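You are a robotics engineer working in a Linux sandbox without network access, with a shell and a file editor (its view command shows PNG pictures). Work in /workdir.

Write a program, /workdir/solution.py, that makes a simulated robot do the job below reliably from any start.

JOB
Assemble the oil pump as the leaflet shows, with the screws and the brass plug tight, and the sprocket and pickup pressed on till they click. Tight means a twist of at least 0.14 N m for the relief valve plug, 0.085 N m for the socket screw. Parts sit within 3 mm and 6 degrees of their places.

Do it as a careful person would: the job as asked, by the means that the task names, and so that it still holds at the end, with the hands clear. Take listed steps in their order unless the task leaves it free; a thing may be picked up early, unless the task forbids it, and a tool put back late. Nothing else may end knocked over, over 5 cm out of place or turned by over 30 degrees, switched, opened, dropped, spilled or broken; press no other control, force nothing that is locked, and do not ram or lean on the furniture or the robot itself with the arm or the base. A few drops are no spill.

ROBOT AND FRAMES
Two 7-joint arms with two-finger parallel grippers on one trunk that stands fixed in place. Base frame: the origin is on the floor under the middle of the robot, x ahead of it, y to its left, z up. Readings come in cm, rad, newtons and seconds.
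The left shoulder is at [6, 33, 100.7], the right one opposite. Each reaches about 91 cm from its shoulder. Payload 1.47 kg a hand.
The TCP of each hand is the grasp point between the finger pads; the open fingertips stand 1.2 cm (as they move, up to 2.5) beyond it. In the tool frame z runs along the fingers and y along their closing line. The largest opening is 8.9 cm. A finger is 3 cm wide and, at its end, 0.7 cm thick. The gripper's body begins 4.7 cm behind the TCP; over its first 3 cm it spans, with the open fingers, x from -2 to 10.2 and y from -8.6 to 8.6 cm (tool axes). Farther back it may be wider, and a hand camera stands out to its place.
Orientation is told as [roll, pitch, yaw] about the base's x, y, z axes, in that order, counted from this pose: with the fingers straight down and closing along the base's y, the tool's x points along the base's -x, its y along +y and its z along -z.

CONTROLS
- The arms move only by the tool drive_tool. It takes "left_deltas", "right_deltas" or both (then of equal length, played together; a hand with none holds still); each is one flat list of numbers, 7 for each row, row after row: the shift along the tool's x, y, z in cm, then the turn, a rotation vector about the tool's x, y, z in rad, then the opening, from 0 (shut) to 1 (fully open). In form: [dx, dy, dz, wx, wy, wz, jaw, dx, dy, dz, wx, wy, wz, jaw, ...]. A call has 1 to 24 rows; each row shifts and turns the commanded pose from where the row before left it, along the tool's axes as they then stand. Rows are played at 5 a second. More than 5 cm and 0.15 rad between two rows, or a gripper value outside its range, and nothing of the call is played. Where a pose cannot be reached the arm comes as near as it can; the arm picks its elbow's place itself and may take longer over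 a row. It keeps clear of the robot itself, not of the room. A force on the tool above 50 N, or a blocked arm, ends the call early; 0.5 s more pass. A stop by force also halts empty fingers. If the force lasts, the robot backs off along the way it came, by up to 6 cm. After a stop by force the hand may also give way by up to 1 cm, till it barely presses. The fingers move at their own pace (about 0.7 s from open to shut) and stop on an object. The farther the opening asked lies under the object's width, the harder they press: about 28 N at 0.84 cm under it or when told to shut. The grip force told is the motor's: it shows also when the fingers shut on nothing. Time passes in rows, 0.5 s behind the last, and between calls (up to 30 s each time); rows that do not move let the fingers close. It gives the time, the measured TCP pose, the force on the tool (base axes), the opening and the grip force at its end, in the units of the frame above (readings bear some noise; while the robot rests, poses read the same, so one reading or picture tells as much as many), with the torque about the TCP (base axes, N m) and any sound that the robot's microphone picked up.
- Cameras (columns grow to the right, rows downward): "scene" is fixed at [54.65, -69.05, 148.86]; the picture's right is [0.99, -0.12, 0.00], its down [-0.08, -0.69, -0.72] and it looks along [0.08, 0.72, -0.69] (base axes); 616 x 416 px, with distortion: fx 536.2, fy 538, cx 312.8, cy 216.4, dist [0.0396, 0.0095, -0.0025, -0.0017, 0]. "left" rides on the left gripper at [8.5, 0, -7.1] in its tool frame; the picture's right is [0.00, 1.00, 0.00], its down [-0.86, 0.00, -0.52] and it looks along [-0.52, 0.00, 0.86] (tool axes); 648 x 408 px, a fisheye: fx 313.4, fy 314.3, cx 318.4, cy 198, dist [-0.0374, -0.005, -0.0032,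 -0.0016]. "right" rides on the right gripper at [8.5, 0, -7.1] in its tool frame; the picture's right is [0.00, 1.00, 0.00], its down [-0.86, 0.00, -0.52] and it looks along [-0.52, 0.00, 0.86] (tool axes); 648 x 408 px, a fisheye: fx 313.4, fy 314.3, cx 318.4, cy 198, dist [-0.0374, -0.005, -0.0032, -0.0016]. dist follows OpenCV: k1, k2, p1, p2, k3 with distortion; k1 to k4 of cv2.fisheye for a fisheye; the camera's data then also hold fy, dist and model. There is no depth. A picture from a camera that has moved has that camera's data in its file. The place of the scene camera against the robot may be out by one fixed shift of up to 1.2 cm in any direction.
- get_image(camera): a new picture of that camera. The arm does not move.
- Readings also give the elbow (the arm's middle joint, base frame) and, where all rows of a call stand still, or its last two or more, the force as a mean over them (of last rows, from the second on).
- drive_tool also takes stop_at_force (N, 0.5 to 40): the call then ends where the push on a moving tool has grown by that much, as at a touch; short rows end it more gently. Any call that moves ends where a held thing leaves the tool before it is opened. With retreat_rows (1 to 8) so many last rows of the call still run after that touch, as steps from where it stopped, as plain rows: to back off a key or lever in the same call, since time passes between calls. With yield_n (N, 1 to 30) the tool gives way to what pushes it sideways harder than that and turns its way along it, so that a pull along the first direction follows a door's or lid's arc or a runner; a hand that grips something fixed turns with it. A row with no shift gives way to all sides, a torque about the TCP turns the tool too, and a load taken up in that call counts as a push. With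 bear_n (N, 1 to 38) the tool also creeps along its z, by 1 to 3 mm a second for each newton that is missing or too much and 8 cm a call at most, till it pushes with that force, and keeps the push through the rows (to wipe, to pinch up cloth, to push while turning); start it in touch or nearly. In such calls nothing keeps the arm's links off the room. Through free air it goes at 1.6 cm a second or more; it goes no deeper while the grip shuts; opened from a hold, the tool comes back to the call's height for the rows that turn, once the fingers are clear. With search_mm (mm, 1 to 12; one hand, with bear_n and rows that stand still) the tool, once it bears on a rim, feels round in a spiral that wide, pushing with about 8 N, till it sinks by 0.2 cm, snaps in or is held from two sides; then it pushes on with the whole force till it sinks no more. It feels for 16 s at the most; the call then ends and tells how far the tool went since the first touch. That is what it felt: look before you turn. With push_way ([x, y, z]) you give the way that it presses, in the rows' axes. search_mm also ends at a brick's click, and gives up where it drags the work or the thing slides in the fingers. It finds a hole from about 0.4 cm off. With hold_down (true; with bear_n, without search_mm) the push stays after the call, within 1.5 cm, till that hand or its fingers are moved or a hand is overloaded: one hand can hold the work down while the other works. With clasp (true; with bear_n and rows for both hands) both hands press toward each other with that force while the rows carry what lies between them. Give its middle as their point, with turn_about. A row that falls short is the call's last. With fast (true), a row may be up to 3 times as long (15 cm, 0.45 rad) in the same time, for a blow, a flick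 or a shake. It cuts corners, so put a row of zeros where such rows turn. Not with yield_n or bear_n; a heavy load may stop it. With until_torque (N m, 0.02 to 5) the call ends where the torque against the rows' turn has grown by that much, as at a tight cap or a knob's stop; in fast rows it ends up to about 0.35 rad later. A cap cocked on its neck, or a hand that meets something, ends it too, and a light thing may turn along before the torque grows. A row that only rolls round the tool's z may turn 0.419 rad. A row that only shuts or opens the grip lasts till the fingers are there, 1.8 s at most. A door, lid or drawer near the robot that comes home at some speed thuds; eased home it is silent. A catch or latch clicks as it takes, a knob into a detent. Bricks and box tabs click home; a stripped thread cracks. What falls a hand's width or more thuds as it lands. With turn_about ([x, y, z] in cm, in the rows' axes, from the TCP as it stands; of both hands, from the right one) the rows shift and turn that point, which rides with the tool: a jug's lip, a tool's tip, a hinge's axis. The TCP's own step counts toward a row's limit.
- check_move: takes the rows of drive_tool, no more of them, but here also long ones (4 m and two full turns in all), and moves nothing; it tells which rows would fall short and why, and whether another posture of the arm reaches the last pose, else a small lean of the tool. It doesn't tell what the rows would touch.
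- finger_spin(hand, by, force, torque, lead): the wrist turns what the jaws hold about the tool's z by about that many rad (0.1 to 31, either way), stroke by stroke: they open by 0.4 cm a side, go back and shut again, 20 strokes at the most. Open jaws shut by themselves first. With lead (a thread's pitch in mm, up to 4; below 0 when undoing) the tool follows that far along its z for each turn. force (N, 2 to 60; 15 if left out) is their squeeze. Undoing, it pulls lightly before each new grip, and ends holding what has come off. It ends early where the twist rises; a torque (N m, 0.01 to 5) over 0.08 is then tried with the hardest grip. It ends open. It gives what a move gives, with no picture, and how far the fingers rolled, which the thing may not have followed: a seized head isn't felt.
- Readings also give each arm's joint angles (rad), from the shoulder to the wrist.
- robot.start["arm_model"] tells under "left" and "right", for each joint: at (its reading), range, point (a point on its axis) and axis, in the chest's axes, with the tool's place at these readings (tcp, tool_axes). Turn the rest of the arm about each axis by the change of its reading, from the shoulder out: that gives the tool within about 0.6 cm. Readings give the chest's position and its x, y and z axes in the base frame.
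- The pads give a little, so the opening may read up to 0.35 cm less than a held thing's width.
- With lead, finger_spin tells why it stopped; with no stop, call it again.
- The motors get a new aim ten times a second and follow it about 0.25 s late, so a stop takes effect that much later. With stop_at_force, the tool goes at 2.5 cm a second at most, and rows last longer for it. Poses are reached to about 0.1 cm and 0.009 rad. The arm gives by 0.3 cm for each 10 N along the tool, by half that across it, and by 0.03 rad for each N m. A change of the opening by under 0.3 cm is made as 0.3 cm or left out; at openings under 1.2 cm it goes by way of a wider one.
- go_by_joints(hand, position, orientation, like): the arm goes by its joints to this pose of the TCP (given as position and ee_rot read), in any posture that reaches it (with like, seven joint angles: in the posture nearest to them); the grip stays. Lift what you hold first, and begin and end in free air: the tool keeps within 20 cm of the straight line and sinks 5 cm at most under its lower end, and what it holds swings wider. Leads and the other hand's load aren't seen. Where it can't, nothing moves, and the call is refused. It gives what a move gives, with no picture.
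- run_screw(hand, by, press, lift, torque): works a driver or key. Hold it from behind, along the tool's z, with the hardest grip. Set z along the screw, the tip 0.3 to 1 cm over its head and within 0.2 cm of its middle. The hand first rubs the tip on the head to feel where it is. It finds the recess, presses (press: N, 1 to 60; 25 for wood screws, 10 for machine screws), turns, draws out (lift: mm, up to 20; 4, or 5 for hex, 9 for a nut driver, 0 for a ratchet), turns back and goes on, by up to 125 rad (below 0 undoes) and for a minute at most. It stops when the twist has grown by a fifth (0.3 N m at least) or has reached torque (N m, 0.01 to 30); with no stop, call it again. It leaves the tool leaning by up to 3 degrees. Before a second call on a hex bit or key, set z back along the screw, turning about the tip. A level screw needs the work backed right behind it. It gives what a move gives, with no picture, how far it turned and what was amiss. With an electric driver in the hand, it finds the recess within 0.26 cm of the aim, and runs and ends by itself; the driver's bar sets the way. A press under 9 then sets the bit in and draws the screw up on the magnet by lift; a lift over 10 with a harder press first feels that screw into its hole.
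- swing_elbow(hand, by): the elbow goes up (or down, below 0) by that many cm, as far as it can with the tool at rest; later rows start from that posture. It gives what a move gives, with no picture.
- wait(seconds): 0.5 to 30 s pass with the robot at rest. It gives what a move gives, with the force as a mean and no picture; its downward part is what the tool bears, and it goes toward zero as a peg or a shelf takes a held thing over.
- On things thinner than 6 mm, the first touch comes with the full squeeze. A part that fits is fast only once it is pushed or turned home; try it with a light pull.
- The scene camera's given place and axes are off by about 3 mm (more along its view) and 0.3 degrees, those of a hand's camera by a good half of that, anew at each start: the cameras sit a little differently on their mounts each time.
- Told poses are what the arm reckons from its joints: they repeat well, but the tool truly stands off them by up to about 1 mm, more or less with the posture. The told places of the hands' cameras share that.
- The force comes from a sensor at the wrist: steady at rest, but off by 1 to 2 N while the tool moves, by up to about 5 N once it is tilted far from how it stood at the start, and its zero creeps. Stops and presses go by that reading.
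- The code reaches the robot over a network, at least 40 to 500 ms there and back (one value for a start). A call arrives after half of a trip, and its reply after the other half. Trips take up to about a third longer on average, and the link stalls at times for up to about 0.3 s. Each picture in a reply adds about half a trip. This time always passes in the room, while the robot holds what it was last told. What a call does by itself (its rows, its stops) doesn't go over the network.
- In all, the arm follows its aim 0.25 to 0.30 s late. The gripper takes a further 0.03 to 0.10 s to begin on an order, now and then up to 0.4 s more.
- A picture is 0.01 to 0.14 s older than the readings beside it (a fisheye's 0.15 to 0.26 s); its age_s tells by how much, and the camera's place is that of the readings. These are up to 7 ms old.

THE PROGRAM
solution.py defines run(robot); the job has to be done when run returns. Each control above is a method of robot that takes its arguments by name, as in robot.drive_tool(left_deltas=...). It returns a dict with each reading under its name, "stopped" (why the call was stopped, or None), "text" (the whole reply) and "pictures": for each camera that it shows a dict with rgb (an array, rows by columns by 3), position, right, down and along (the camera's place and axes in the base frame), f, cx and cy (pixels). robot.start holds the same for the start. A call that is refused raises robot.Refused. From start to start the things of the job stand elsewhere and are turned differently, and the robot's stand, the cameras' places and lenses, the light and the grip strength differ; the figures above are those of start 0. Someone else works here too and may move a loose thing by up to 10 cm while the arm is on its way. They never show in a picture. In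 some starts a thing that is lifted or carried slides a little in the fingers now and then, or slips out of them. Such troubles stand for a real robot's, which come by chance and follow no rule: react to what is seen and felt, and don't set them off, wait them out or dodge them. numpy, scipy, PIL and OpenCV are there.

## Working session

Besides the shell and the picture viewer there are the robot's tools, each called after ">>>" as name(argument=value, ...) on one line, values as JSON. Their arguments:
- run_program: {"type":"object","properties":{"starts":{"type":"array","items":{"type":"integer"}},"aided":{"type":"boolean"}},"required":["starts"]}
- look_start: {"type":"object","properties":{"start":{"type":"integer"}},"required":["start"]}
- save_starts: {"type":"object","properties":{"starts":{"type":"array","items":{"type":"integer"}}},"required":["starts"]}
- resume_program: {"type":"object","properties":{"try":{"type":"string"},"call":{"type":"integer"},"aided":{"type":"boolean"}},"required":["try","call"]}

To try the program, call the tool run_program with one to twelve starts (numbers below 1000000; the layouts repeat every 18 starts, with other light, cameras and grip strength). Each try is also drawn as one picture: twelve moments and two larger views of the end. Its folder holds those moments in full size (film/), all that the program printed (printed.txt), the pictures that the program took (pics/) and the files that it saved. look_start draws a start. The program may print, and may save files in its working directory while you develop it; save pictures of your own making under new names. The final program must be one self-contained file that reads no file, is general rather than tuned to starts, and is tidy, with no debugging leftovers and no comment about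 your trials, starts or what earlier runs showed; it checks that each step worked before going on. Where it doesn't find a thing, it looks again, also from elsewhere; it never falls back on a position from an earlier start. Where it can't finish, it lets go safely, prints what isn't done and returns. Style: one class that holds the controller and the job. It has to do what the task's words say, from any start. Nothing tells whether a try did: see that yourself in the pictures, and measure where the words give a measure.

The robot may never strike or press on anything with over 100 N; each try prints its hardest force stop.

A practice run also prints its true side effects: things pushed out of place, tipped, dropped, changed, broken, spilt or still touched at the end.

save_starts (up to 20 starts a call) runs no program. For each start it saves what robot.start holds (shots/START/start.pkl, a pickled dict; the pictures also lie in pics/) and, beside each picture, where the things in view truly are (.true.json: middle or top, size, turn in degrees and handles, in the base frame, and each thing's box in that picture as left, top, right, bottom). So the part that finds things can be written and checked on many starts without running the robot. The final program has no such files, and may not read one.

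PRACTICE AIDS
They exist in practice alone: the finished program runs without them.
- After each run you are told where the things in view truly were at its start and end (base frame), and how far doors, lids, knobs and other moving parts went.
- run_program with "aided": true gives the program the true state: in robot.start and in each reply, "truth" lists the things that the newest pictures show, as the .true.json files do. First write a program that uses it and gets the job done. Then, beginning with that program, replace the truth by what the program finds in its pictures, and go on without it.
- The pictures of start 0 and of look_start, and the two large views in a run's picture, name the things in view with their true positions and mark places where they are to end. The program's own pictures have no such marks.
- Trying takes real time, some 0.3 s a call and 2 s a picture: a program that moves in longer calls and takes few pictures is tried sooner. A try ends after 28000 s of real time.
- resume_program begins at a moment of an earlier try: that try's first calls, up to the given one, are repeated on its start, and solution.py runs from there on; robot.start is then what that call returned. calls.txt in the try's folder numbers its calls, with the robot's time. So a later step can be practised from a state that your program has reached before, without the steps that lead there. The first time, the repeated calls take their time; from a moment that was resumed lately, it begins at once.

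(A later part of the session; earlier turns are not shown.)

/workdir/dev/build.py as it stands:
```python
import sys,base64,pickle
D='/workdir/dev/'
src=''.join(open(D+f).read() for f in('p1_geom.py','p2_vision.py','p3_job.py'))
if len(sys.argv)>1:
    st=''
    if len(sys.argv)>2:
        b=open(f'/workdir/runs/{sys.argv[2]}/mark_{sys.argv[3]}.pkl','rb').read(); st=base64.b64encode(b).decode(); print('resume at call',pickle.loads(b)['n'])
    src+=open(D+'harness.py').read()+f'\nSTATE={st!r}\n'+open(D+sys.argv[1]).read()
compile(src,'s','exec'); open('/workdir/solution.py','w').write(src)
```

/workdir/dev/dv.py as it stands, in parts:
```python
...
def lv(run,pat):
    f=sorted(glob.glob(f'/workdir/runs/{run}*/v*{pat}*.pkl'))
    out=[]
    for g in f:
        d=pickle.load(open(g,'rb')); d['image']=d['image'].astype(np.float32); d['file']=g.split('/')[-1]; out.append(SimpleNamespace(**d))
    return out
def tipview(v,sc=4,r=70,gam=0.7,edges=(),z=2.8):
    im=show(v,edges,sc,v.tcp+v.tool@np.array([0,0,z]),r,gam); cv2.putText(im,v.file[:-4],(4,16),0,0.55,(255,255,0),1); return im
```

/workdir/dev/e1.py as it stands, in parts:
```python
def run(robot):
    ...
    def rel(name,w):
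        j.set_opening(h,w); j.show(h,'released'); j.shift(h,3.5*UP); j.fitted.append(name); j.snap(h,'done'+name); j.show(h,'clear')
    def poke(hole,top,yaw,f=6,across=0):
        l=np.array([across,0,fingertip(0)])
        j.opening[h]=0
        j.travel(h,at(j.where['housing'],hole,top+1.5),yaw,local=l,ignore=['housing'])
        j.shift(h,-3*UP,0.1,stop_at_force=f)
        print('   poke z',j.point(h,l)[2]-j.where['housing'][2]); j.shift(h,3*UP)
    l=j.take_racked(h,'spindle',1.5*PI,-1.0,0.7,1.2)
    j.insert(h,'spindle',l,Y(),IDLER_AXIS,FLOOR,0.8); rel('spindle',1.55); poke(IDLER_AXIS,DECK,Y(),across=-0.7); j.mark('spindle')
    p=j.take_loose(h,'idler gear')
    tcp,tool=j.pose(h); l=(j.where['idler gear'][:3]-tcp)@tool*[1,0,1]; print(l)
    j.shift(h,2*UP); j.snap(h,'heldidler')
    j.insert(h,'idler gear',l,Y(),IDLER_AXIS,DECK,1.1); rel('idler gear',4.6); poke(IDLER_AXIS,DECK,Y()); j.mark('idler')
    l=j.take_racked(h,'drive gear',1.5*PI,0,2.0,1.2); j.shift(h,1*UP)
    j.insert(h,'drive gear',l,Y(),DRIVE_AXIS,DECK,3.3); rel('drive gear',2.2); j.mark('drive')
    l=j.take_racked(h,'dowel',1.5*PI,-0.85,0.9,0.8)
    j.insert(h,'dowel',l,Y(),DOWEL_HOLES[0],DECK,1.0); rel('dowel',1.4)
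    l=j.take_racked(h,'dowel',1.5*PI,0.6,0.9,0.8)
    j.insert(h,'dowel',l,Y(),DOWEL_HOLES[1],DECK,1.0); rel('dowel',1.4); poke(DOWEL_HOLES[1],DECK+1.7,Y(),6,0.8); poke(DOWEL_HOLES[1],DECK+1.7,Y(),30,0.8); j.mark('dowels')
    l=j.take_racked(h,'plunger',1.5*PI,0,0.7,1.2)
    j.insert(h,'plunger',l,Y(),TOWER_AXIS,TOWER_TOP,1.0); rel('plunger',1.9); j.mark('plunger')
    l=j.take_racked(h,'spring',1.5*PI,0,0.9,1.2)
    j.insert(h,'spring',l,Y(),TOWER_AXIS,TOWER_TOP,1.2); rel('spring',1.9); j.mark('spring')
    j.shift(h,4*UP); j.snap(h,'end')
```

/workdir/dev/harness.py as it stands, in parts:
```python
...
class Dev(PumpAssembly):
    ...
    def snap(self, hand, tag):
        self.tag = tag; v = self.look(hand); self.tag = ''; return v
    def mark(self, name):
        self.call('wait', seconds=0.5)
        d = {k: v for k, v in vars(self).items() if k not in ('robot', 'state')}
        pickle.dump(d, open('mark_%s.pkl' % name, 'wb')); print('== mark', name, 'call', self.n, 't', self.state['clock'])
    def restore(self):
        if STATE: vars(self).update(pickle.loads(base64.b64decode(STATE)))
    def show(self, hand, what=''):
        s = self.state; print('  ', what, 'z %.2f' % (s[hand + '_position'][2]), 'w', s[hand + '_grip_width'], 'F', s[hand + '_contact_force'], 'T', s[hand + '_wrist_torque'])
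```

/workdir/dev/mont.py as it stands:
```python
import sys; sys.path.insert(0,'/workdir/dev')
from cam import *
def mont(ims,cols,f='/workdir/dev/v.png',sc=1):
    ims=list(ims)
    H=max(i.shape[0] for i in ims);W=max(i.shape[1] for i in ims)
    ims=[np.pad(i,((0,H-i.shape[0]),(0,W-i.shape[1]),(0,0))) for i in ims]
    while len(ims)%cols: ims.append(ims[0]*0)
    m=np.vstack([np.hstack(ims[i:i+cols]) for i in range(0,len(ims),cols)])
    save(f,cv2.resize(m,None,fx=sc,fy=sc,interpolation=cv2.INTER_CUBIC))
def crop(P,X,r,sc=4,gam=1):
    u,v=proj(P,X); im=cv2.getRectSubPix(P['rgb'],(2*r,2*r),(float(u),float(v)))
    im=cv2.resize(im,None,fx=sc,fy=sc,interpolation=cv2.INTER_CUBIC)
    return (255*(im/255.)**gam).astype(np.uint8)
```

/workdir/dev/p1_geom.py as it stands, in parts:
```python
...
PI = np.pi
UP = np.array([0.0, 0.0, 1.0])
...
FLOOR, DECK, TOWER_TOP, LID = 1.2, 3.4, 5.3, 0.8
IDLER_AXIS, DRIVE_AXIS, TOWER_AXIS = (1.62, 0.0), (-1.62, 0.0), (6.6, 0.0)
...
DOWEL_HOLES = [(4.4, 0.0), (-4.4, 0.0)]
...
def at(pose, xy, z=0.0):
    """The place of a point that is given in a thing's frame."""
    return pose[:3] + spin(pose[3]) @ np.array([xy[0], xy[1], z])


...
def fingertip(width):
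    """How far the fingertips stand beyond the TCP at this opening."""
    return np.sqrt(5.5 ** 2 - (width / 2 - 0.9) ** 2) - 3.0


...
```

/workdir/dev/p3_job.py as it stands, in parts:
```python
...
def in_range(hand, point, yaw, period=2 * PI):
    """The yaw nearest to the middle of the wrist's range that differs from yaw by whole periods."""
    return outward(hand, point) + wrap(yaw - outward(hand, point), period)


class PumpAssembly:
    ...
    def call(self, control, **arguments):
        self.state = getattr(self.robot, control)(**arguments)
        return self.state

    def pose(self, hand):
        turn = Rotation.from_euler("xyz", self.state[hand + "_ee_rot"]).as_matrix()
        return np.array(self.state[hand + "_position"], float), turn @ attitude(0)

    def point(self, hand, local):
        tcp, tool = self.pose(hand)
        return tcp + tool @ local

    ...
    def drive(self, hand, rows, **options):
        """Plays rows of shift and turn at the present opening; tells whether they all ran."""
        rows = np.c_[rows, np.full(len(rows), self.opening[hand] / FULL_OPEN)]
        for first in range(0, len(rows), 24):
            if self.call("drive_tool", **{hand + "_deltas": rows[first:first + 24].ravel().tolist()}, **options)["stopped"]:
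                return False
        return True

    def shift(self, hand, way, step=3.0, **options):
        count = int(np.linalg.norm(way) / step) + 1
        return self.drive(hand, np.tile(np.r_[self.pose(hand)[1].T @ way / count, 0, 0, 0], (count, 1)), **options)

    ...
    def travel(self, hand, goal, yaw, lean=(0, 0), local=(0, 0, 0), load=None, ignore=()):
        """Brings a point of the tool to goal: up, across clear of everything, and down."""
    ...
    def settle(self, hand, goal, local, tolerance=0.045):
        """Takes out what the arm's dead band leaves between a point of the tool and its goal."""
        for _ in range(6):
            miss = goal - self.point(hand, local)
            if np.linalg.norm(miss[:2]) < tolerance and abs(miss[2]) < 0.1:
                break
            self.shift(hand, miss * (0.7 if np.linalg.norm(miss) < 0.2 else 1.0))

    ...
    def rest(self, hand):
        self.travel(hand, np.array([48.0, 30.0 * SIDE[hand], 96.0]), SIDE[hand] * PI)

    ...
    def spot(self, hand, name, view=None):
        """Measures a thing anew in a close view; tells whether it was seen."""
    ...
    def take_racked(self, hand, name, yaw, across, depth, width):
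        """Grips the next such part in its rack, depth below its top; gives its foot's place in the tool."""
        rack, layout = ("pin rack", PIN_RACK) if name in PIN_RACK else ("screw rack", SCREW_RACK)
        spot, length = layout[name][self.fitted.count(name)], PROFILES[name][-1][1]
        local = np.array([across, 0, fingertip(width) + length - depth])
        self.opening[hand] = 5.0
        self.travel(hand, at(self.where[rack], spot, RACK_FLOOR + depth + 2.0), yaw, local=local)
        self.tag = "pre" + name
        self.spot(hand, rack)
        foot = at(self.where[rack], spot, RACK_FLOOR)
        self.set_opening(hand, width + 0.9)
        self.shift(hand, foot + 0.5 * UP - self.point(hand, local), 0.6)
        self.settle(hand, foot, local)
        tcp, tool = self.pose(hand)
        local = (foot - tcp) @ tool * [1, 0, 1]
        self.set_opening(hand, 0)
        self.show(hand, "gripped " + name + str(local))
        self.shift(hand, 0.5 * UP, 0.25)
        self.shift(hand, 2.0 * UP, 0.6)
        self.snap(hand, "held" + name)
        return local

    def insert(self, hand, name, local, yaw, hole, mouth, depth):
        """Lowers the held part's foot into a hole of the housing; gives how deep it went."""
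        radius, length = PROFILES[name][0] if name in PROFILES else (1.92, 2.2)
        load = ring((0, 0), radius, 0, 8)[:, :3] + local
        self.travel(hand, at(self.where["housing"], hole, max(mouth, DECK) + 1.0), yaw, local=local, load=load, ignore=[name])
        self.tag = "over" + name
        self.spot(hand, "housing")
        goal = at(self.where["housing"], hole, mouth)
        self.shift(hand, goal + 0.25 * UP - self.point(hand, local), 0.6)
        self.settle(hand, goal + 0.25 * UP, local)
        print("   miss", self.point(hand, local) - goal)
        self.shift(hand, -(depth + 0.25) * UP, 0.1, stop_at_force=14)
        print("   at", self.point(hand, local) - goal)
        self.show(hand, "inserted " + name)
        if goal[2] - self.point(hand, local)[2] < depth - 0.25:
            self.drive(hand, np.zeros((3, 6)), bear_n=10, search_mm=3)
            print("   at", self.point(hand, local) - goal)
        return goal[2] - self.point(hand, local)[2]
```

```bash
cd /workdir/dev && cut -c1-220 ../runs/011_start4/printed.txt | head -60; cat > t.py <<'E'
from dv import *
vs=[v for v in lv('011','') if any(k in v.file for k in('done','end'))]
mont([tipview(v,2,100) for v in vs],4)
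E
python3 t.py
```

```text
spot pin rack 1.0 [61.47  18.635 74.123  0.006] 0.95
   gripped spindle[-0.995  0.     4.77 ] z 79.60 w 1.2 F [-0.4, 0.0, -0.2] T [-0.01, -0.04, 0.01]
spot housing 1.0 [60.219 -0.73  74.076  4.722] 0.83
   miss [-0.014  0.005  0.214]
   at [ 0.05  -0.069 -0.099]
   inserted spindle z 79.94 w 1.2 F [-4.3, 1.8, 10.3] T [-0.05, 0.05, -0.03]
   [127 193s] drive_tool stopped in row 3 (left hand): it sank and bears again, or is held from two sides; the commanded pose is now the measured one {'the left tool went since the first touch': [-0.13, 0.11, -0.8]}
   at [-0.057  0.075 -0.923]
   released z 79.14 w 1.55 F [-0.3, 0.3, 0.5] T [-0.03, -0.07, 0.0]
   clear z 82.62 w 1.55 F [-0.3, -0.1, 0.0] T [0.03, -0.03, 0.01]
   [134 203s] drive_tool stopped in row 23 (left hand): touch 
   poke z 3.180015793718013
== mark spindle call 136 t 205.2
spot idler gear 1.0 [69.694  9.041 74.061  0.209] 0.96
plan idler gear 48.0 [-0. -0.] 0.8
took idler gear 3.67 [-0.2, -0.3, 0.1]
[-0.011 -0.     3.619]
spot housing 1.0 [60.064 -0.631 74.089  4.721] 0.7
   miss [0.032 0.026 0.212]
   at [ 0.05  -0.028 -1.078]
   inserted idler gear z 80.03 w 3.67 F [-0.3, -0.1, -0.8] T [0.01, -0.04, 0.01]
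   released z 80.03 w 4.64 F [-0.4, 0.0, 0.1] T [0.01, -0.05, 0.01]
   clear z 83.47 w 4.64 F [-0.6, 0.1, -0.2] T [0.0, -0.09, -0.01]
   [161 246s] drive_tool stopped in row 22 (left hand): touch 
   poke z 3.2456098197002348
== mark idler call 163 t 247.8
spot pin rack 1.0 [61.443 18.616 74.135  0.005] 0.9
   gripped drive gear[0.021 0.    7.475] z 82.33 w 1.2 F [0.3, 0.2, 0.2] T [-0.04, -0.11, 0.0]
spot housing 1.0 [60.083 -0.663 74.069  4.72 ] 0.75
   miss [-0.01   0.014  0.267]
   [183 273s] drive_tool stopped in row 22 (left hand): touch 
   at [ 0.123 -0.006 -0.823]
   inserted drive gear z 84.12 w 1.2 F [-0.3, 0.9, 0.9] T [0.01, -0.07, 0.0]
   [184 290s] drive_tool  {'the left tool went since the first touch': [-0.13, -0.02, -0.48]}
   at [-0.017 -0.028 -1.303]
   released z 83.64 w 2.21 F [-0.2, -0.1, 0.4] T [0.03, -0.03, 0.0]
   clear z 86.69 w 2.21 F [-0.4, 0.3, -0.2] T [-0.04, -0.06, 0.01]
== mark drive call 190 t 295.7
spot pin rack 1.0 [61.484 18.67  74.117  0.006] 0.89
   gripped dowel[-0.846  0.     3.975] z 78.81 w 0.8 F [1.4, -0.2, 0.7] T [0.04, -0.12, 0.02]
spot housing 1.0 [60.099 -1.219 74.085  4.719] 0.79
   miss [-0.034  0.023  0.19 ]
   at [ 0.069 -0.071 -0.364]
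   inserted dowel z 81.09 w 0.8 F [-3.5, 1.0, 9.5] T [0.04, 0.02, -0.01]
   [210 335s] drive_tool  {'the left tool went since the first touch': [0.08, 0.0, -0.46]}
   at [ 0.188 -0.055 -0.815]
   released z 80.64 w 1.41 F [-0.5, 0.0, -0.1] T [0.0, -0.08, 0.01]
   clear z 83.50 w 1.41 F [-0.5, -0.1, 0.0] T [0.03, -0.06, 0.0]
spot pin rack 1.0 [61.494 18.66  74.109  0.006] 0.93
   gripped dowel[ 0.605 -0.     3.938] z 78.78 w 0.8 F [1.0, -0.2, 0.5] T [0.03, -0.17, 0.01]
spot housing 1.0 [60.423 -1.503 74.074  4.693] 0.35
spot housing 11.0 [60.406 -3.289 74.081  4.699] 0.85
   [232 360s] drive_tool stopped in row 6 (left hand): the force on the tool passed its limit at 60 N (the readings are from after the stop); the commanded pose is now the measured one 
   [234 361s] drive_tool stopped in row 1 (left hand): the force on the tool passed its limit at 62 N (the readings are from after the stop); the commanded pose is now the measured one 
   [236 363s] drive_tool stopped in row 1 (left hand): the force on the tool passed its limit at 51 N (the readings are from after the stop); the commanded pose is now the measured one 
   miss [-1.472  0.074 -1.579]
   [239 367s] drive_tool stopped in row 9 (left hand): touch 
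   at [-1.537  0.056 -1.549]
   inserted dowel z 79.83 w 0.8 F [0.6, -0.2, 3.2] T [0.1, -0.05, 0.05]
   released z 79.80 w 1.36 F [-0.4, -0.1, 4.1] T [0.05, -0.03, 0.05]
```

View /workdir/dev/v.png

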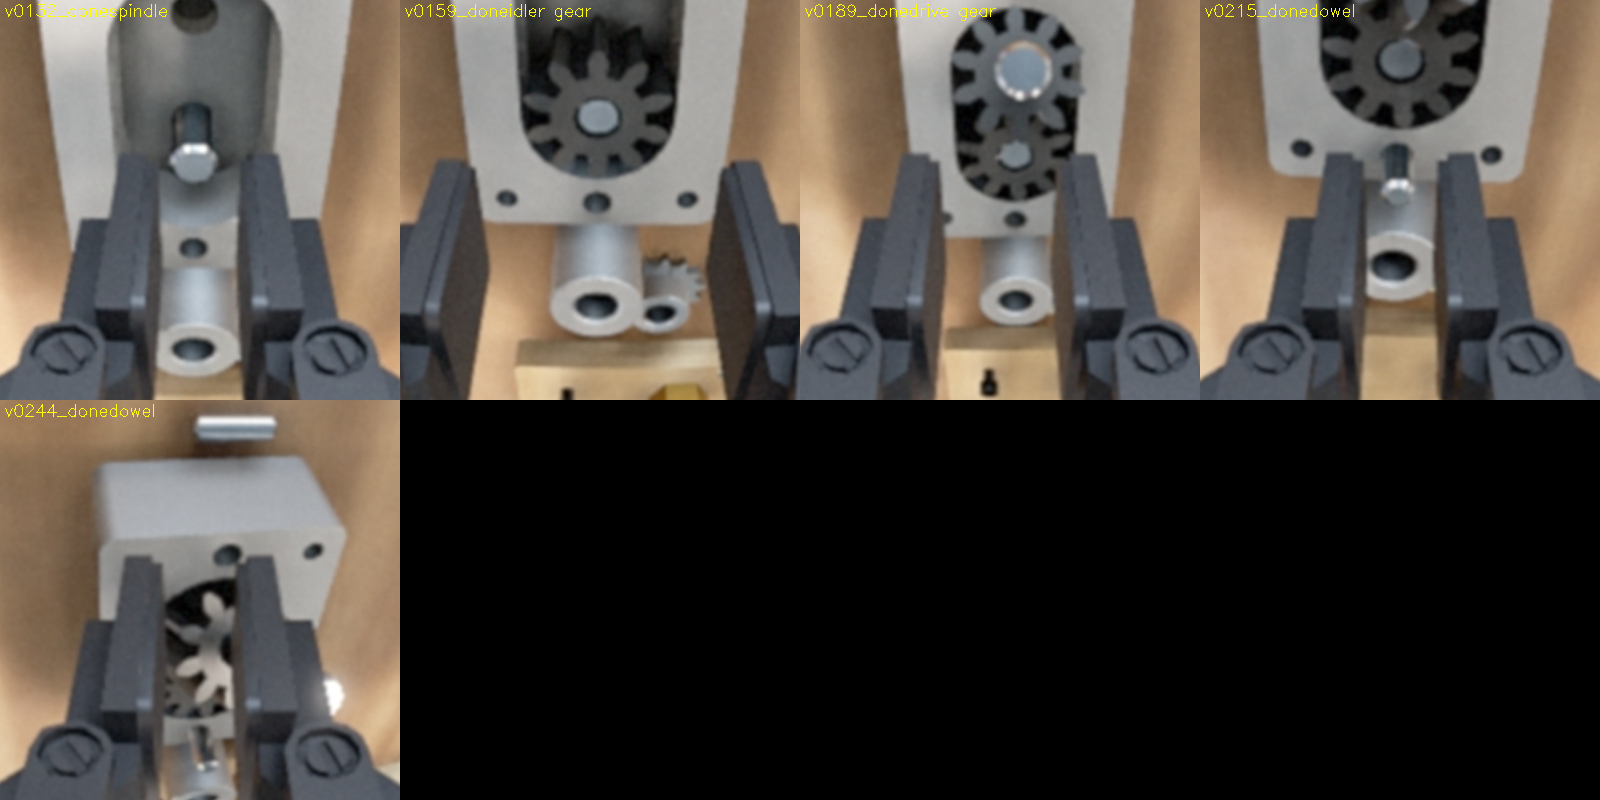

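```bash
cd /workdir/dev && cat > e2.py <<'E'
def run(robot):
    j=Dev(robot)
    j.restore()
    h='left'
    def Y(): return in_range(h,j.where['housing'],j.where['housing'][3])
    l=j.take_racked(h,'spindle',1.5*PI,-1.0,0.7,1.2)
    j.travel(h,at(j.where['housing'],IDLER_AXIS,DECK+3),Y(),local=l,ignore=['spindle'])
    j.mark('over')
    # tracking in free air: rows are given in the fixed tool frame
    p0=j.point(h,l); T=j.pose(h)[1]; c=np.zeros(3)
    def go(w,n=1):
        nonlocal c
        w=np.array(w,float); j.drive(h,np.tile(np.r_[T.T@w/n,0,0,0],(n,1))); c=c+w
        print('cmd',c,'err',j.point(h,l)-p0-c,'tcp',j.pose(h)[0]-(p0-T@l)-c,'rot',np.degrees(Rotation.from_matrix(j.pose(h)[1]@T.T).as_rotvec()).round(1))
    for k in range(6): go([0,0,-.25],2)
    go([0,0,0]); j.call('wait',seconds=2); go([0,0,0])
    for k in range(4): go([.04,0,0])
    for k in range(3): go([0,0,-.25],2)
    for k in range(4): go([-.04,0,0])
    for k in range(3): go([0,0,-.25],2)
    go([0,0,2],2); go([0,0,-1],2); go([1,0,0],2);go([-1,0,0],2); go([0,0,-1],2)
    for name,opt,off in (('yield',dict(bear_n=8,yield_n=1.5),(0.1,0)),('yield',dict(bear_n=8,yield_n=1.5),(-0.1,0.1)),('bear',dict(bear_n=8),(0,0)),('search',dict(bear_n=8,search_mm=3),(0.2,0.1))):
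        j.travel(h,at(j.where['housing'],IDLER_AXIS,DECK+1),Y(),local=l,ignore=['spindle'])
        j.spot(h,'housing')
        goal=at(j.where['housing'],IDLER_AXIS,FLOOR)
        j.shift(h,goal+np.r_[off,0.2]-j.point(h,l),0.6); print(name,off,'hover',j.point(h,l)-goal); t=j.state['clock']
        j.drive(h,np.zeros((12 if name!='search' else 3,6)),**opt); print('   ->',j.point(h,l)-goal,j.state['clock']-t,j.state[h+'_ee_rot']); j.show(h)
        if j.point(h,l)[2]-goal[2]<-0.5:
            j.shift(h,0.3*UP,0.1); j.show(h); j.spot(h,'housing'); print('   pin minus seen hole',j.point(h,l)-at(j.where['housing'],IDLER_AXIS,FLOOR))
        j.shift(h,1.5*UP,0.3)
E
python3 build.py e2.py 009_start4 cal
```

```text
resume at call 108
```

>>> resume_program(try="009_start4", call=108)

```text
start 4: the program ran to its end; ended at 255 s after 76 calls; force stops 0; side effects: op spindle is still touched; picture: runs/012_start4/film.png
truly, at the start (base frame, cm): pump housing middle [74.3, -2.7, 76.7], turned -114.0 degrees; dowel pin middle [59.0, 23.0, 75.9], turned -90.0 degrees; dowel pin middle [59.0, 19.0, 75.9], turned -90.0 degrees; idler spindle middle [59.0, 14.5, 76.2], turned -90.0 degrees; idler gear middle [64.7, 5.0, 75.1], turned -96.0 degrees; drive gear middle [64.0, 14.5, 78.2], turned -90.0 degrees; relief plunger middle [64.0, 22.9, 75.6], turned -84.0 degrees; relief spring middle [64.0, 19.0, 75.8], turned -90.0 degrees; pump cover middle [77.3, 24.7, 75.3], turned -75.0 degrees; socket screw middle [58.9, -18.1, 75.8], turned -90.0 degrees; socket screw middle [58.9, -21.7, 75.8], turned -90.0 degrees; socket screw middle [58.9, -25.3, 75.8], turned -90.0 degrees; socket screw middle [58.9, -28.9, 75.8], turned -90.0 degrees; relief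 valve plug middle [63.9, -18.7, 75.8], turned -90.0 degrees; drive sprocket middle [64.3, -3.2, 74.8], turned -121.0 degrees; oil pickup middle [63.9, -23.9, 77.9], turned -90.0 degrees
truly, at the end (base frame, cm): pump housing middle [59.8, -2.0, 76.7], turned -91.0 degrees; dowel pin middle [59.0, 23.0, 75.9], turned -90.0 degrees; dowel pin middle [59.0, 19.0, 75.9], turned -90.0 degrees; idler spindle middle [59.8, -2.3, 77.6], turned -90.0 degrees; idler gear middle [69.7, 8.9, 75.1], turned -96.0 degrees; drive gear middle [64.0, 14.5, 78.2], turned -90.0 degrees; relief plunger middle [64.0, 22.9, 75.6], turned -84.0 degrees; relief spring middle [64.0, 19.0, 75.8], turned -90.0 degrees; pump cover middle [77.3, 24.7, 75.3], turned -75.0 degrees; socket screw middle [58.9, -18.1, 75.8], turned -90.0 degrees; socket screw middle [58.9, -21.7, 75.8], turned -90.0 degrees; socket screw middle [58.9, -25.3, 75.8], turned -90.0 degrees; socket screw middle [58.9, -28.9, 75.8], turned -90.0 degrees; relief valve plug middle [63.9, -18.7, 75.8], turned -90.0 degrees; drive sprocket middle [62.5, -12.4, 74.8], turned -121.0 degrees; oil pickup middle [63.9, -23.9, 77.9], turned -90.0 degrees
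 -0.01  0.02] rot [0. 0. 0.]
cmd [ 0.08  0.   -2.25] err [-0.   -0.01  0.05] tcp [-0.   -0.01  0.05] rot [0. 0. 0.]
cmd [ 0.04  0.   -2.25] err [ 0.03 -0.01  0.04] tcp [ 0.03 -0.01  0.04] rot [0. 0. 0.]
cmd [-0.    0.   -2.25] err [-0.02 -0.07  0.04] tcp [-0.02 -0.07  0.04] rot [0. 0. 0.]
cmd [-0.   0.  -2.5] err [-0.01 -0.06  0.08] tcp [-0.01 -0.06  0.08] rot [0. 0. 0.]
cmd [-0.    0.   -2.75] err [ 0.02 -0.06  0.08] tcp [ 0.02 -0.06  0.08] rot [0. 0. 0.]
cmd [-0.  0. -3.] err [ 0.02 -0.04  0.1 ] tcp [ 0.02 -0.04  0.1 ] rot [0. 0. 0.]
cmd [-0.  0. -1.] err [-0.01  0.03  0.09] tcp [-0.02  0.03  0.09] rot [ 0.  -0.1  0. ]
cmd [-0.  0. -2.] err [-0.04  0.02  0.05] tcp [-0.04  0.02  0.05] rot [0. 0. 0.]
cmd [ 1.  0. -2.] err [0.02 0.01 0.08] tcp [0.02 0.01 0.08] rot [0. 0. 0.]
cmd [ 0.  0. -2.] err [-0.01  0.01  0.07] tcp [-0.01  0.01  0.07] rot [0. 0. 0.]
cmd [ 0.  0. -3.] err [ 0.   -0.02  0.09] tcp [ 0.   -0.02  0.09] rot [0. 0. 0.]
spot housing 1.0 [60.231 -0.721 74.086  4.722] 0.81
yield (0.1, 0) hover [0.091 0.035 0.108]
   -> [ 0.222 -0.078 -0.026] 3.0 [0.009, -0.003, -1.555]
    z 80.02 w 1.2 F [-0.8, 0.0, 7.4] T [-0.02, -0.1, 0.01]
spot housing 1.0 [60.206 -0.716 74.063  4.721] 0.81
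yield (-0.1, 0.1) hover [-0.095  0.1    0.106]
   -> [ 0.056 -0.013 -0.939] 3.0 [0.002, -0.007, -1.564]
    z 79.08 w 1.2 F [-1.0, 0.7, 7.5] T [-0.06, -0.02, 0.0]
    z 79.09 w 1.2 F [0.8, -0.5, 3.3] T [-0.05, -0.12, 0.02]
spot housing 1.0 [60.251 -0.698 74.072  4.722] 0.89
   pin minus seen hole [-0.034 -0.027 -0.939]
spot housing 1.0 [60.002 -0.653 74.091  4.712] 0.83
bear (0, 0) hover [ 0.024 -0.047  0.119]
   -> [ 0.082 -0.016 -0.959] 3.0 [-0.002, -0.005, -1.558]
    z 79.09 w 1.2 F [-3.9, 2.8, 6.7] T [-0.03, 0.06, -0.03]
    z 79.09 w 1.2 F [-1.4, 1.2, 2.4] T [-0.01, -0.03, -0.01]
spot housing 1.0 [60.043 -0.629 74.085  4.713] 0.9
   pin minus seen hole [ 0.042 -0.041 -0.955]
spot housing 1.0 [59.989 -0.63  74.062  4.712] 0.83
search (0.2, 0.1) hover [0.231 0.135 0.137]
   [180 251s] drive_tool stopped in row 3 (left hand): it sank and bears again, or is held from two sides; the commanded pose is now the measured one {'the left tool went since the first touch': [-0.46, 0.01, -0.92]}
   -> [-0.184  0.061 -0.956] 4.900000000000006 [-0.005, -0.009, -1.573]
    z 79.06 w 1.2 F [-0.6, -0.2, 0.7] T [0.03, -0.03, 0.0]
    z 79.39 w 1.2 F [-0.4, -0.1, -0.3] T [0.02, -0.05, 0.0]
spot housing 1.0 [59.808 -0.512 74.062  4.708] 0.85
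   pin minus seen hole [-0.007 -0.057 -0.656]
```

```bash
cd /workdir/dev && cut -c1-220 ../runs/012_start4/printed.txt | head -48
```

```text
spot pin rack 1.0 [61.471 18.644 74.086  0.006] 0.96
   gripped spindle[-1.006  0.     4.763] z 79.56 w 1.2 F [-0.5, 0.1, 0.1] T [-0.02, -0.05, 0.0]
== mark over call 123 t 184.3
cmd [ 0.    0.   -0.25] err [ 0.02 -0.01 -0.02] tcp [ 0.02 -0.01 -0.02] rot [0. 0. 0.]
cmd [ 0.   0.  -0.5] err [ 0.04  0.   -0.02] tcp [ 0.04  0.   -0.02] rot [0. 0. 0.]
cmd [ 0.    0.   -0.75] err [ 0.06 -0.02  0.04] tcp [ 0.06 -0.02  0.04] rot [0. 0. 0.]
cmd [ 0.  0. -1.] err [0.   0.03 0.06] tcp [0.   0.03 0.06] rot [0. 0. 0.]
cmd [ 0.    0.   -1.25] err [ 0.01  0.04 -0.01] tcp [ 0.01  0.04 -0.01] rot [0. 0. 0.]
cmd [ 0.   0.  -1.5] err [0.02 0.03 0.05] tcp [0.02 0.03 0.05] rot [0. 0. 0.]
cmd [ 0.   0.  -1.5] err [0.02 0.02 0.08] tcp [0.02 0.02 0.08] rot [0. 0. 0.]
cmd [ 0.   0.  -1.5] err [0.02 0.02 0.08] tcp [0.02 0.02 0.08] rot [0. 0. 0.]
cmd [ 0.04  0.   -1.5 ] err [-0.02  0.02  0.08] tcp [-0.02  0.02  0.08] rot [0. 0. 0.]
cmd [ 0.08  0.   -1.5 ] err [ 0.02 -0.07  0.06] tcp [ 0.02 -0.07  0.06] rot [0. 0. 0.]
cmd [ 0.12  0.   -1.5 ] err [-0.03 -0.05  0.05] tcp [-0.03 -0.05  0.05] rot [0. 0. 0.]
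cmd [ 0.16  0.   -1.5 ] err [0.01 0.01 0.05] tcp [0.01 0.01 0.05] rot [0. 0. 0.]
cmd [ 0.16  0.   -1.75] err [0.02 0.01 0.04] tcp [0.02 0.01 0.04] rot [0. 0. 0.]
cmd [ 0.16  0.   -2.  ] err [0.02 0.01 0.07] tcp [0.02 0.01 0.07] rot [0. 0. 0.]
cmd [ 0.16  0.   -2.25] err [ 0.04 -0.03  0.04] tcp [ 0.04 -0.03  0.04] rot [0. 0. 0.]
cmd [ 0.12  0.   -2.25] err [-0.06 -0.01  0.02] tcp [-0.06 -0.01  0.02] rot [0. 0. 0.]
cmd [ 0.08  0.   -2.25] err [-0.   -0.01  0.05] tcp [-0.   -0.01  0.05] rot [0. 0. 0.]
cmd [ 0.04  0.   -2.25] err [ 0.03 -0.01  0.04] tcp [ 0.03 -0.01  0.04] rot [0. 0. 0.]
cmd [-0.    0.   -2.25] err [-0.02 -0.07  0.04] tcp [-0.02 -0.07  0.04] rot [0. 0. 0.]
cmd [-0.   0.  -2.5] err [-0.01 -0.06  0.08] tcp [-0.01 -0.06  0.08] rot [0. 0. 0.]
cmd [-0.    0.   -2.75] err [ 0.02 -0.06  0.08] tcp [ 0.02 -0.06  0.08] rot [0. 0. 0.]
cmd [-0.  0. -3.] err [ 0.02 -0.04  0.1 ] tcp [ 0.02 -0.04  0.1 ] rot [0. 0. 0.]
cmd [-0.  0. -1.] err [-0.01  0.03  0.09] tcp [-0.02  0.03  0.09] rot [ 0.  -0.1  0. ]
cmd [-0.  0. -2.] err [-0.04  0.02  0.05] tcp [-0.04  0.02  0.05] rot [0. 0. 0.]
cmd [ 1.  0. -2.] err [0.02 0.01 0.08] tcp [0.02 0.01 0.08] rot [0. 0. 0.]
cmd [ 0.  0. -2.] err [-0.01  0.01  0.07] tcp [-0.01  0.01  0.07] rot [0. 0. 0.]
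cmd [ 0.  0. -3.] err [ 0.   -0.02  0.09] tcp [ 0.   -0.02  0.09] rot [0. 0. 0.]
spot housing 1.0 [60.231 -0.721 74.086  4.722] 0.81
yield (0.1, 0) hover [0.091 0.035 0.108]
   -> [ 0.222 -0.078 -0.026] 3.0 [0.009, -0.003, -1.555]
    z 80.02 w 1.2 F [-0.8, 0.0, 7.4] T [-0.02, -0.1, 0.01]
spot housing 1.0 [60.206 -0.716 74.063  4.721] 0.81
yield (-0.1, 0.1) hover [-0.095  0.1    0.106]
   -> [ 0.056 -0.013 -0.939] 3.0 [0.002, -0.007, -1.564]
    z 79.08 w 1.2 F [-1.0, 0.7, 7.5] T [-0.06, -0.02, 0.0]
    z 79.09 w 1.2 F [0.8, -0.5, 3.3] T [-0.05, -0.12, 0.02]
spot housing 1.0 [60.251 -0.698 74.072  4.722] 0.89
   pin minus seen hole [-0.034 -0.027 -0.939]
spot housing 1.0 [60.002 -0.653 74.091  4.712] 0.83
bear (0, 0) hover [ 0.024 -0.047  0.119]
   -> [ 0.082 -0.016 -0.959] 3.0 [-0.002, -0.005, -1.558]
    z 79.09 w 1.2 F [-3.9, 2.8, 6.7] T [-0.03, 0.06, -0.03]
    z 79.09 w 1.2 F [-1.4, 1.2, 2.4] T [-0.01, -0.03, -0.01]
spot housing 1.0 [60.043 -0.629 74.085  4.713] 0.9
   pin minus seen hole [ 0.042 -0.041 -0.955]
```

```bash
cd /workdir/dev && python3 - <<'E'
s=open('p3_job.py').read()
old=s[s.index("        self.shift(hand, goal + 0.25 * UP - self.point(hand, local), 0.6)\n        self.settle(hand, goal + 0.25"):]
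new='''        self.shift(hand, goal + 0.3 * UP - self.point(hand, local), 0.6, stop_at_force=8)
        self.settle(hand, goal + 0.3 * UP, local, 0.08)
        print("   miss", self.point(hand, local) - goal)
        self.shift(hand, -(depth + 0.3) * UP, 0.15, stop_at_force=7)
        print("   at", self.point(hand, local) - goal)
        self.show(hand, "inserted " + name)
        if goal[2] - self.point(hand, local)[2] < 0.25:
            self.drive(hand, np.zeros((3, 6)), bear_n=10, search_mm=3)
            print("   searched", self.point(hand, local) - goal)
        if goal[2] - self.point(hand, local)[2] < depth - 0.15:
            self.drive(hand, np.zeros((6, 6)), bear_n=12)
            print("   borne", self.point(hand, local) - goal)
            self.show(hand)
            self.shift(hand, 0.4 * UP, 0.15)
            self.show(hand)
        return goal[2] - self.point(hand, local)[2]
'''
s=s.replace(old,new)
s=s.replace("self.settle(hand, foot, local)","self.settle(hand, foot, local, 0.08)")
open('p3_job.py','w').write(s)
s=open('e1.py').read()
s=s.replace("j.insert(h,'idler gear',l,Y(),","j.insert(h,'idler gear',l,Y()+0.0,")
s=s.replace("j.insert(h,'drive gear',l,Y(),DRIVE_AXIS,DECK,3.3)","j.insert(h,'drive gear',l,Y()+np.radians(18),DRIVE_AXIS,DECK,3.15)")
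s=s.replace("rel('spindle',1.55); poke(IDLER_AXIS,DECK,Y(),across=-0.7)","rel('spindle',1.55)").replace("DECK,1.0)","DECK,0.8)")
open('e1.py','w').write(s)
E
python3 build.py e1.py 009_start4 cal
```

```text
resume at call 108
```

>>> resume_program(try="009_start4", call=108)

```text
start 4: the program ran to its end; ended at 423 s after 188 calls; force stops 0; side effects: none; picture: runs/013_start4/film.png
truly, at the start (base frame, cm): pump housing middle [74.3, -2.7, 76.7], turned -114.0 degrees; dowel pin middle [59.0, 23.0, 75.9], turned -90.0 degrees; dowel pin middle [59.0, 19.0, 75.9], turned -90.0 degrees; idler spindle middle [59.0, 14.5, 76.2], turned -90.0 degrees; idler gear middle [64.7, 5.0, 75.1], turned -96.0 degrees; drive gear middle [64.0, 14.5, 78.2], turned -90.0 degrees; relief plunger middle [64.0, 22.9, 75.6], turned -84.0 degrees; relief spring middle [64.0, 19.0, 75.8], turned -90.0 degrees; pump cover middle [77.3, 24.7, 75.3], turned -75.0 degrees; socket screw middle [58.9, -18.1, 75.8], turned -90.0 degrees; socket screw middle [58.9, -21.7, 75.8], turned -90.0 degrees; socket screw middle [58.9, -25.3, 75.8], turned -90.0 degrees; socket screw middle [58.9, -28.9, 75.8], turned -90.0 degrees; relief valve plug middle [63.9, -18.7, 75.8], turned -90.0 degrees; drive sprocket middle [64.3, -3.2, 74.8], turned -121.0 degrees; oil pickup middle [63.9, -23.9, 77.9], turned -90.0 degrees
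truly, at the end (base frame, cm): pump housing middle [59.9, -2.2, 76.7], turned -90.0 degrees; dowel pin middle [60.0, 3.5, 77.9], turned -89.0 degrees; dowel pin middle [59.9, -5.3, 78.3], turned -91.0 degrees; idler spindle middle [59.9, -2.5, 75.8], turned -90.0 degrees; idler gear middle [59.9, -2.5, 76.3], turned 126.0 degrees; drive gear middle [59.9, 0.7, 77.9], turned -73.0 degrees; relief spring middle [59.9, -7.5, 77.4], turned -90.0 degrees; pump cover middle [77.3, 24.7, 75.3], turned -75.0 degrees; socket screw middle [58.9, -18.1, 75.8], turned -90.0 degrees; socket screw middle [58.9, -21.7, 75.8], turned -90.0 degrees; socket screw middle [58.9, -25.3, 75.8], turned -90.0 degrees; socket screw middle [58.9, -28.9, 75.8], turned -90.0 degrees; relief valve plug middle [63.9, -18.7, 75.8], turned -90.0 degrees; drive sprocket middle [62.5, -12.4, 74.8], turned -121.0 degrees; oil pickup middle [63.9, -23.9, 77.9], turned -90.0 degrees; t-handle hex key middle [75.6, -26.4, 79.7], turned -90.0 degrees
 0.027 -0.01  -0.266]
   inserted dowel z 81.20 w 0.8 F [-0.2, -0.2, 0.0] T [0.0, -0.11, 0.01]
   borne [ 0.078 -0.056 -0.343]
    z 81.12 w 0.8 F [-3.6, 2.8, 12.2] T [-0.01, 0.05, -0.02]
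    z 81.12 w 0.8 F [-1.5, 1.6, 6.7] T [-0.03, -0.06, -0.02]
   released z 81.12 w 1.36 F [-0.6, 0.2, 0.2] T [-0.02, -0.1, 0.01]
   clear z 84.15 w 1.36 F [-0.3, 0.1, 0.1] T [-0.01, -0.04, 0.0]
spot pin rack 1.0 [61.483 18.693 74.141  0.007] 0.89
   gripped dowel[ 0.608 -0.     3.98 ] z 78.84 w 0.8 F [0.3, 0.0, 0.7] T [0.01, -0.1, 0.0]
spot housing 1.0 [59.992 -0.687 74.102  4.721] 0.76
   miss [ 0.047 -0.032  0.327]
   [229 324s] drive_tool stopped in row 7 (left hand): touch 
   at [ 0.057  0.018 -0.093]
   inserted dowel z 81.39 w 0.8 F [-1.0, 0.5, -0.1] T [0.01, -0.08, 0.02]
   [230 341s] drive_tool  {'the left tool went since the first touch': [-0.04, -0.06, -0.68]}
   searched [ 0.037 -0.075 -0.765]
   released z 80.72 w 1.36 F [-0.5, -0.2, 0.2] T [0.04, -0.07, 0.01]
   clear z 83.65 w 1.36 F [-0.4, 0.0, 0.0] T [0.01, -0.06, 0.01]
   [237 351s] drive_tool stopped in row 21 (left hand): touch 
   poke z 4.973581495043689
   poke z 4.943600901861785
== mark dowels call 243 t 363.0
spot pin rack 1.0 [61.499 18.701 74.131  0.004] 0.87
   gripped plunger[-0.013  0.     3.559] z 78.47 w 1.2 F [-0.8, 0.3, 0.2] T [-0.03, -0.12, 0.02]
spot housing 1.0 [59.908 -0.723 74.04   4.722] 0.88
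   miss [-0.035 -0.016  0.32 ]
   [261 385s] drive_tool stopped in row 6 (left hand): touch 
   at [0.029 0.024 0.07 ]
   inserted plunger z 82.97 w 1.2 F [-0.4, 0.2, -0.1] T [0.0, -0.07, 0.02]
   [262 388s] drive_tool stopped in row 3 (left hand): it sank and bears again, or is held from two sides; the commanded pose is now the measured one {'the left tool went since the first touch': [-0.15, 0.12, -1.1]}
   searched [-0.106  0.128 -1.02 ]
   released z 81.89 w 1.89 F [-0.7, 0.2, 0.2] T [-0.03, -0.08, 0.02]
   clear z 85.37 w 1.89 F [-0.6, 0.0, 0.0] T [0.0, -0.08, 0.02]
== mark plunger call 268 t 393.2
spot pin rack 1.0 [61.486 18.635 74.119  0.006] 0.98
   gripped spring[0.012 0.    3.761] z 78.65 w 1.15 F [1.7, 0.4, 1.0] T [-0.03, -0.22, 0.02]
spot housing 1.0 [59.877 -0.727 74.064  4.714] 0.88
   miss [-0.008 -0.015  0.325]
   at [-0.046  0.005 -1.225]
   inserted spring z 81.90 w 1.15 F [-0.8, 0.1, 0.4] T [0.0, -0.09, 0.03]
   released z 81.91 w 1.91 F [-0.6, 0.2, 0.4] T [0.02, -0.11, 0.02]
   clear z 85.34 w 1.91 F [-0.8, 0.3, -0.1] T [-0.04, -0.12, 0.02]
== mark spring call 293 t 421.0
```

```bash
cd /workdir/dev && cut -c1-220 ../runs/013_start4/printed.txt | head -48; cat > t.py <<'E'
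from dv import *
vs=[v for v in lv('013','') if any(k in v.file for k in('done','end'))]
mont([tipview(v,2,100) for v in vs],4)
E
python3 t.py
```

```text
spot pin rack 1.0 [61.47  18.635 74.123  0.006] 0.95
   gripped spindle[-1.075  0.     4.83 ] z 79.63 w 1.2 F [-0.3, 0.1, -0.1] T [0.0, -0.04, 0.0]
spot housing 1.0 [60.214 -0.732 74.094  4.723] 0.82
   miss [0.071 0.011 0.273]
   [126 190s] drive_tool stopped in row 8 (left hand): touch 
   at [ 0.181 -0.069 -0.027]
   inserted spindle z 80.10 w 1.2 F [-0.7, 0.0, 0.4] T [-0.01, -0.06, 0.0]
   [127 195s] drive_tool stopped in row 3 (left hand): it sank and bears again, or is held from two sides; the commanded pose is now the measured one {'the left tool went since the first touch': [-0.35, 0.02, -0.91]}
   searched [-0.191 -0.022 -0.96 ]
   released z 79.16 w 1.55 F [-0.5, 0.0, -0.1] T [0.01, -0.07, 0.01]
   clear z 82.65 w 1.55 F [-0.5, 0.0, 0.1] T [0.02, -0.05, 0.01]
== mark spindle call 133 t 199.9
spot idler gear 1.0 [69.654  9.036 74.061  0.21 ] 0.94
plan idler gear 48.0 [-0. -0.] 0.8
took idler gear 3.67 [-0.7, 0.1, 0.0]
[ 0.022 -0.     3.689]
spot housing 1.0 [59.966 -0.708 74.086  4.72 ] 0.7
   miss [-0.045 -0.035  0.255]
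   at [ 0.015 -0.035 -1.105]
   inserted idler gear z 80.07 w 3.67 F [-0.2, 0.1, -1.0] T [-0.01, -0.03, 0.0]
   released z 80.07 w 4.64 F [0.0, 0.0, 0.0] T [0.02, 0.0, 0.01]
   clear z 83.52 w 4.64 F [-0.6, 0.2, 0.2] T [-0.02, -0.07, 0.0]
   [157 240s] drive_tool stopped in row 22 (left hand): touch 
   poke z 3.2585943372816217
== mark idler call 159 t 242.1
spot pin rack 1.0 [61.459 18.583 74.118  0.005] 0.93
   gripped drive gear[0.02  0.    7.532] z 82.40 w 1.2 F [1.0, -0.5, 1.3] T [0.02, -0.09, 0.0]
spot housing 1.0 [59.976 -0.715 74.079  4.72 ] 0.82
   miss [-0.049  0.014  0.218]
   at [ 0.051 -0.036 -2.902]
   inserted drive gear z 82.11 w 1.2 F [-0.6, 0.0, 1.2] T [0.0, -0.07, 0.0]
   borne [ 0.097 -0.083 -2.912]
    z 82.10 w 1.2 F [-4.3, 1.3, 10.7] T [0.06, 0.03, 0.01]
    z 82.10 w 1.2 F [-1.1, -0.4, 4.8] T [0.06, -0.04, 0.0]
   released z 82.10 w 2.21 F [-0.6, 0.0, 0.3] T [0.01, -0.09, 0.01]
   clear z 85.23 w 2.21 F [-0.5, 0.1, 0.0] T [0.0, -0.06, 0.0]
== mark drive call 186 t 274.2
spot pin rack 1.0 [61.493 18.679 74.11   0.007] 0.91
   gripped dowel[-0.863 -0.     4.004] z 78.80 w 0.8 F [-0.2, 0.1, 0.5] T [-0.01, -0.07, 0.01]
spot housing 1.0 [59.955 -0.705 74.061  4.719] 0.94
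   miss [-0.044  0.03   0.304]
   [204 294s] drive_tool stopped in row 8 (left hand): touch 
   at [ 0.027 -0.01  -0.266]
   inserted dowel z 81.20 w 0.8 F [-0.2, -0.2, 0.0] T [0.0, -0.11, 0.01]
   borne [ 0.078 -0.056 -0.343]
    z 81.12 w 0.8 F [-3.6, 2.8, 12.2] T [-0.01, 0.05, -0.02]
    z 81.12 w 0.8 F [-1.5, 1.6, 6.7] T [-0.03, -0.06, -0.02]
   released z 81.12 w 1.36 F [-0.6, 0.2, 0.2] T [-0.02, -0.1, 0.01]
```

View /workdir/dev/v.png

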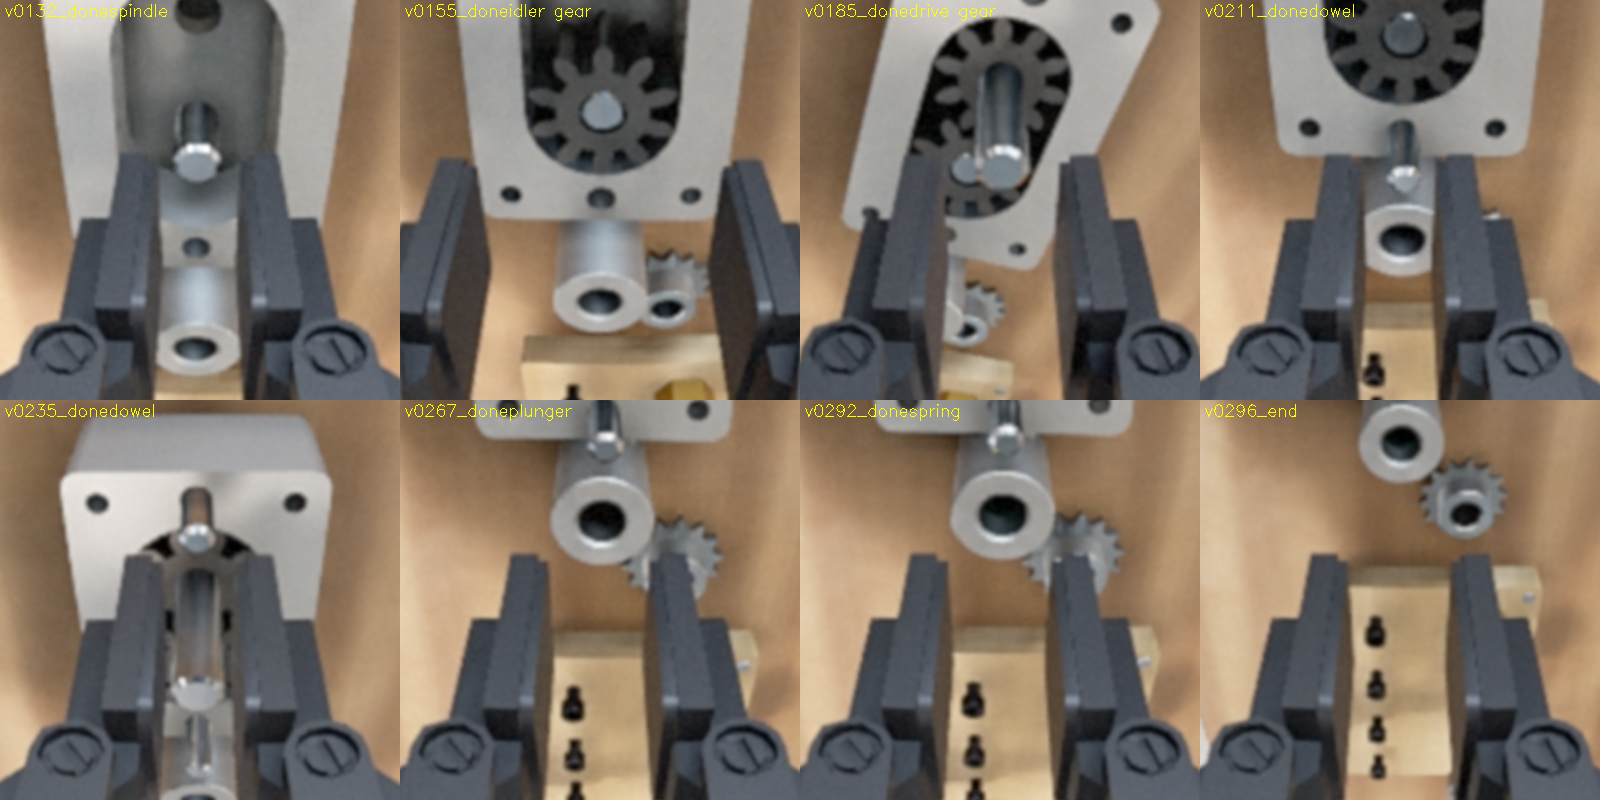

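```bash
cd /workdir/dev && cat >> harness.py <<'E'
    def poke(self,h,hole,top,yaw,f=6,across=0):
        l=np.array([across,0,fingertip(0)])
        self.opening[h]=0
        self.travel(h,at(self.where['housing'],hole,top+1.0),yaw,local=l)
        self.drive(h,np.zeros((10,6)),bear_n=f); self.show(h,'poke')
        z=self.point(h,l)[2]-self.where['housing'][2]
        print('   poke z',z, self.point(h,l)-at(self.where['housing'],hole)); self.shift(h,3*UP); return z
E
cat > e3.py <<'E'
def run(robot):
    j=Dev(robot)
    j.restore()
    h='left'
    def Y(): return in_range(h,j.where['housing'],j.where['housing'][3])
    j.poke(h,DOWEL_HOLES[0],5.5,Y(),5,-0.9);j.poke(h,DOWEL_HOLES[0],5.5,Y(),20,-0.9)
    j.rest(h); j.mark('preplug')
    h='right'
    l=j.take_racked(h,'plug',np.radians(-120),0,1.1,2.4)
    j.insert(h,'plug',l,np.radians(-180),TOWER_AXIS,TOWER_TOP,0.3); j.snap(h,'plugin'); j.mark('plugin')
    for k in range(4):
        r=j.call('finger_spin',hand=h,by=6.3,force=15,torque=0.2,lead=1.5); print(r['text'][-700:] if k==0 else '', r['right_ee_rot']); j.show(h); j.snap(h,'spun')
        if r['stopped']: break
E
python3 build.py e3.py 013_start4 spring
```

```text
resume at call 293
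```

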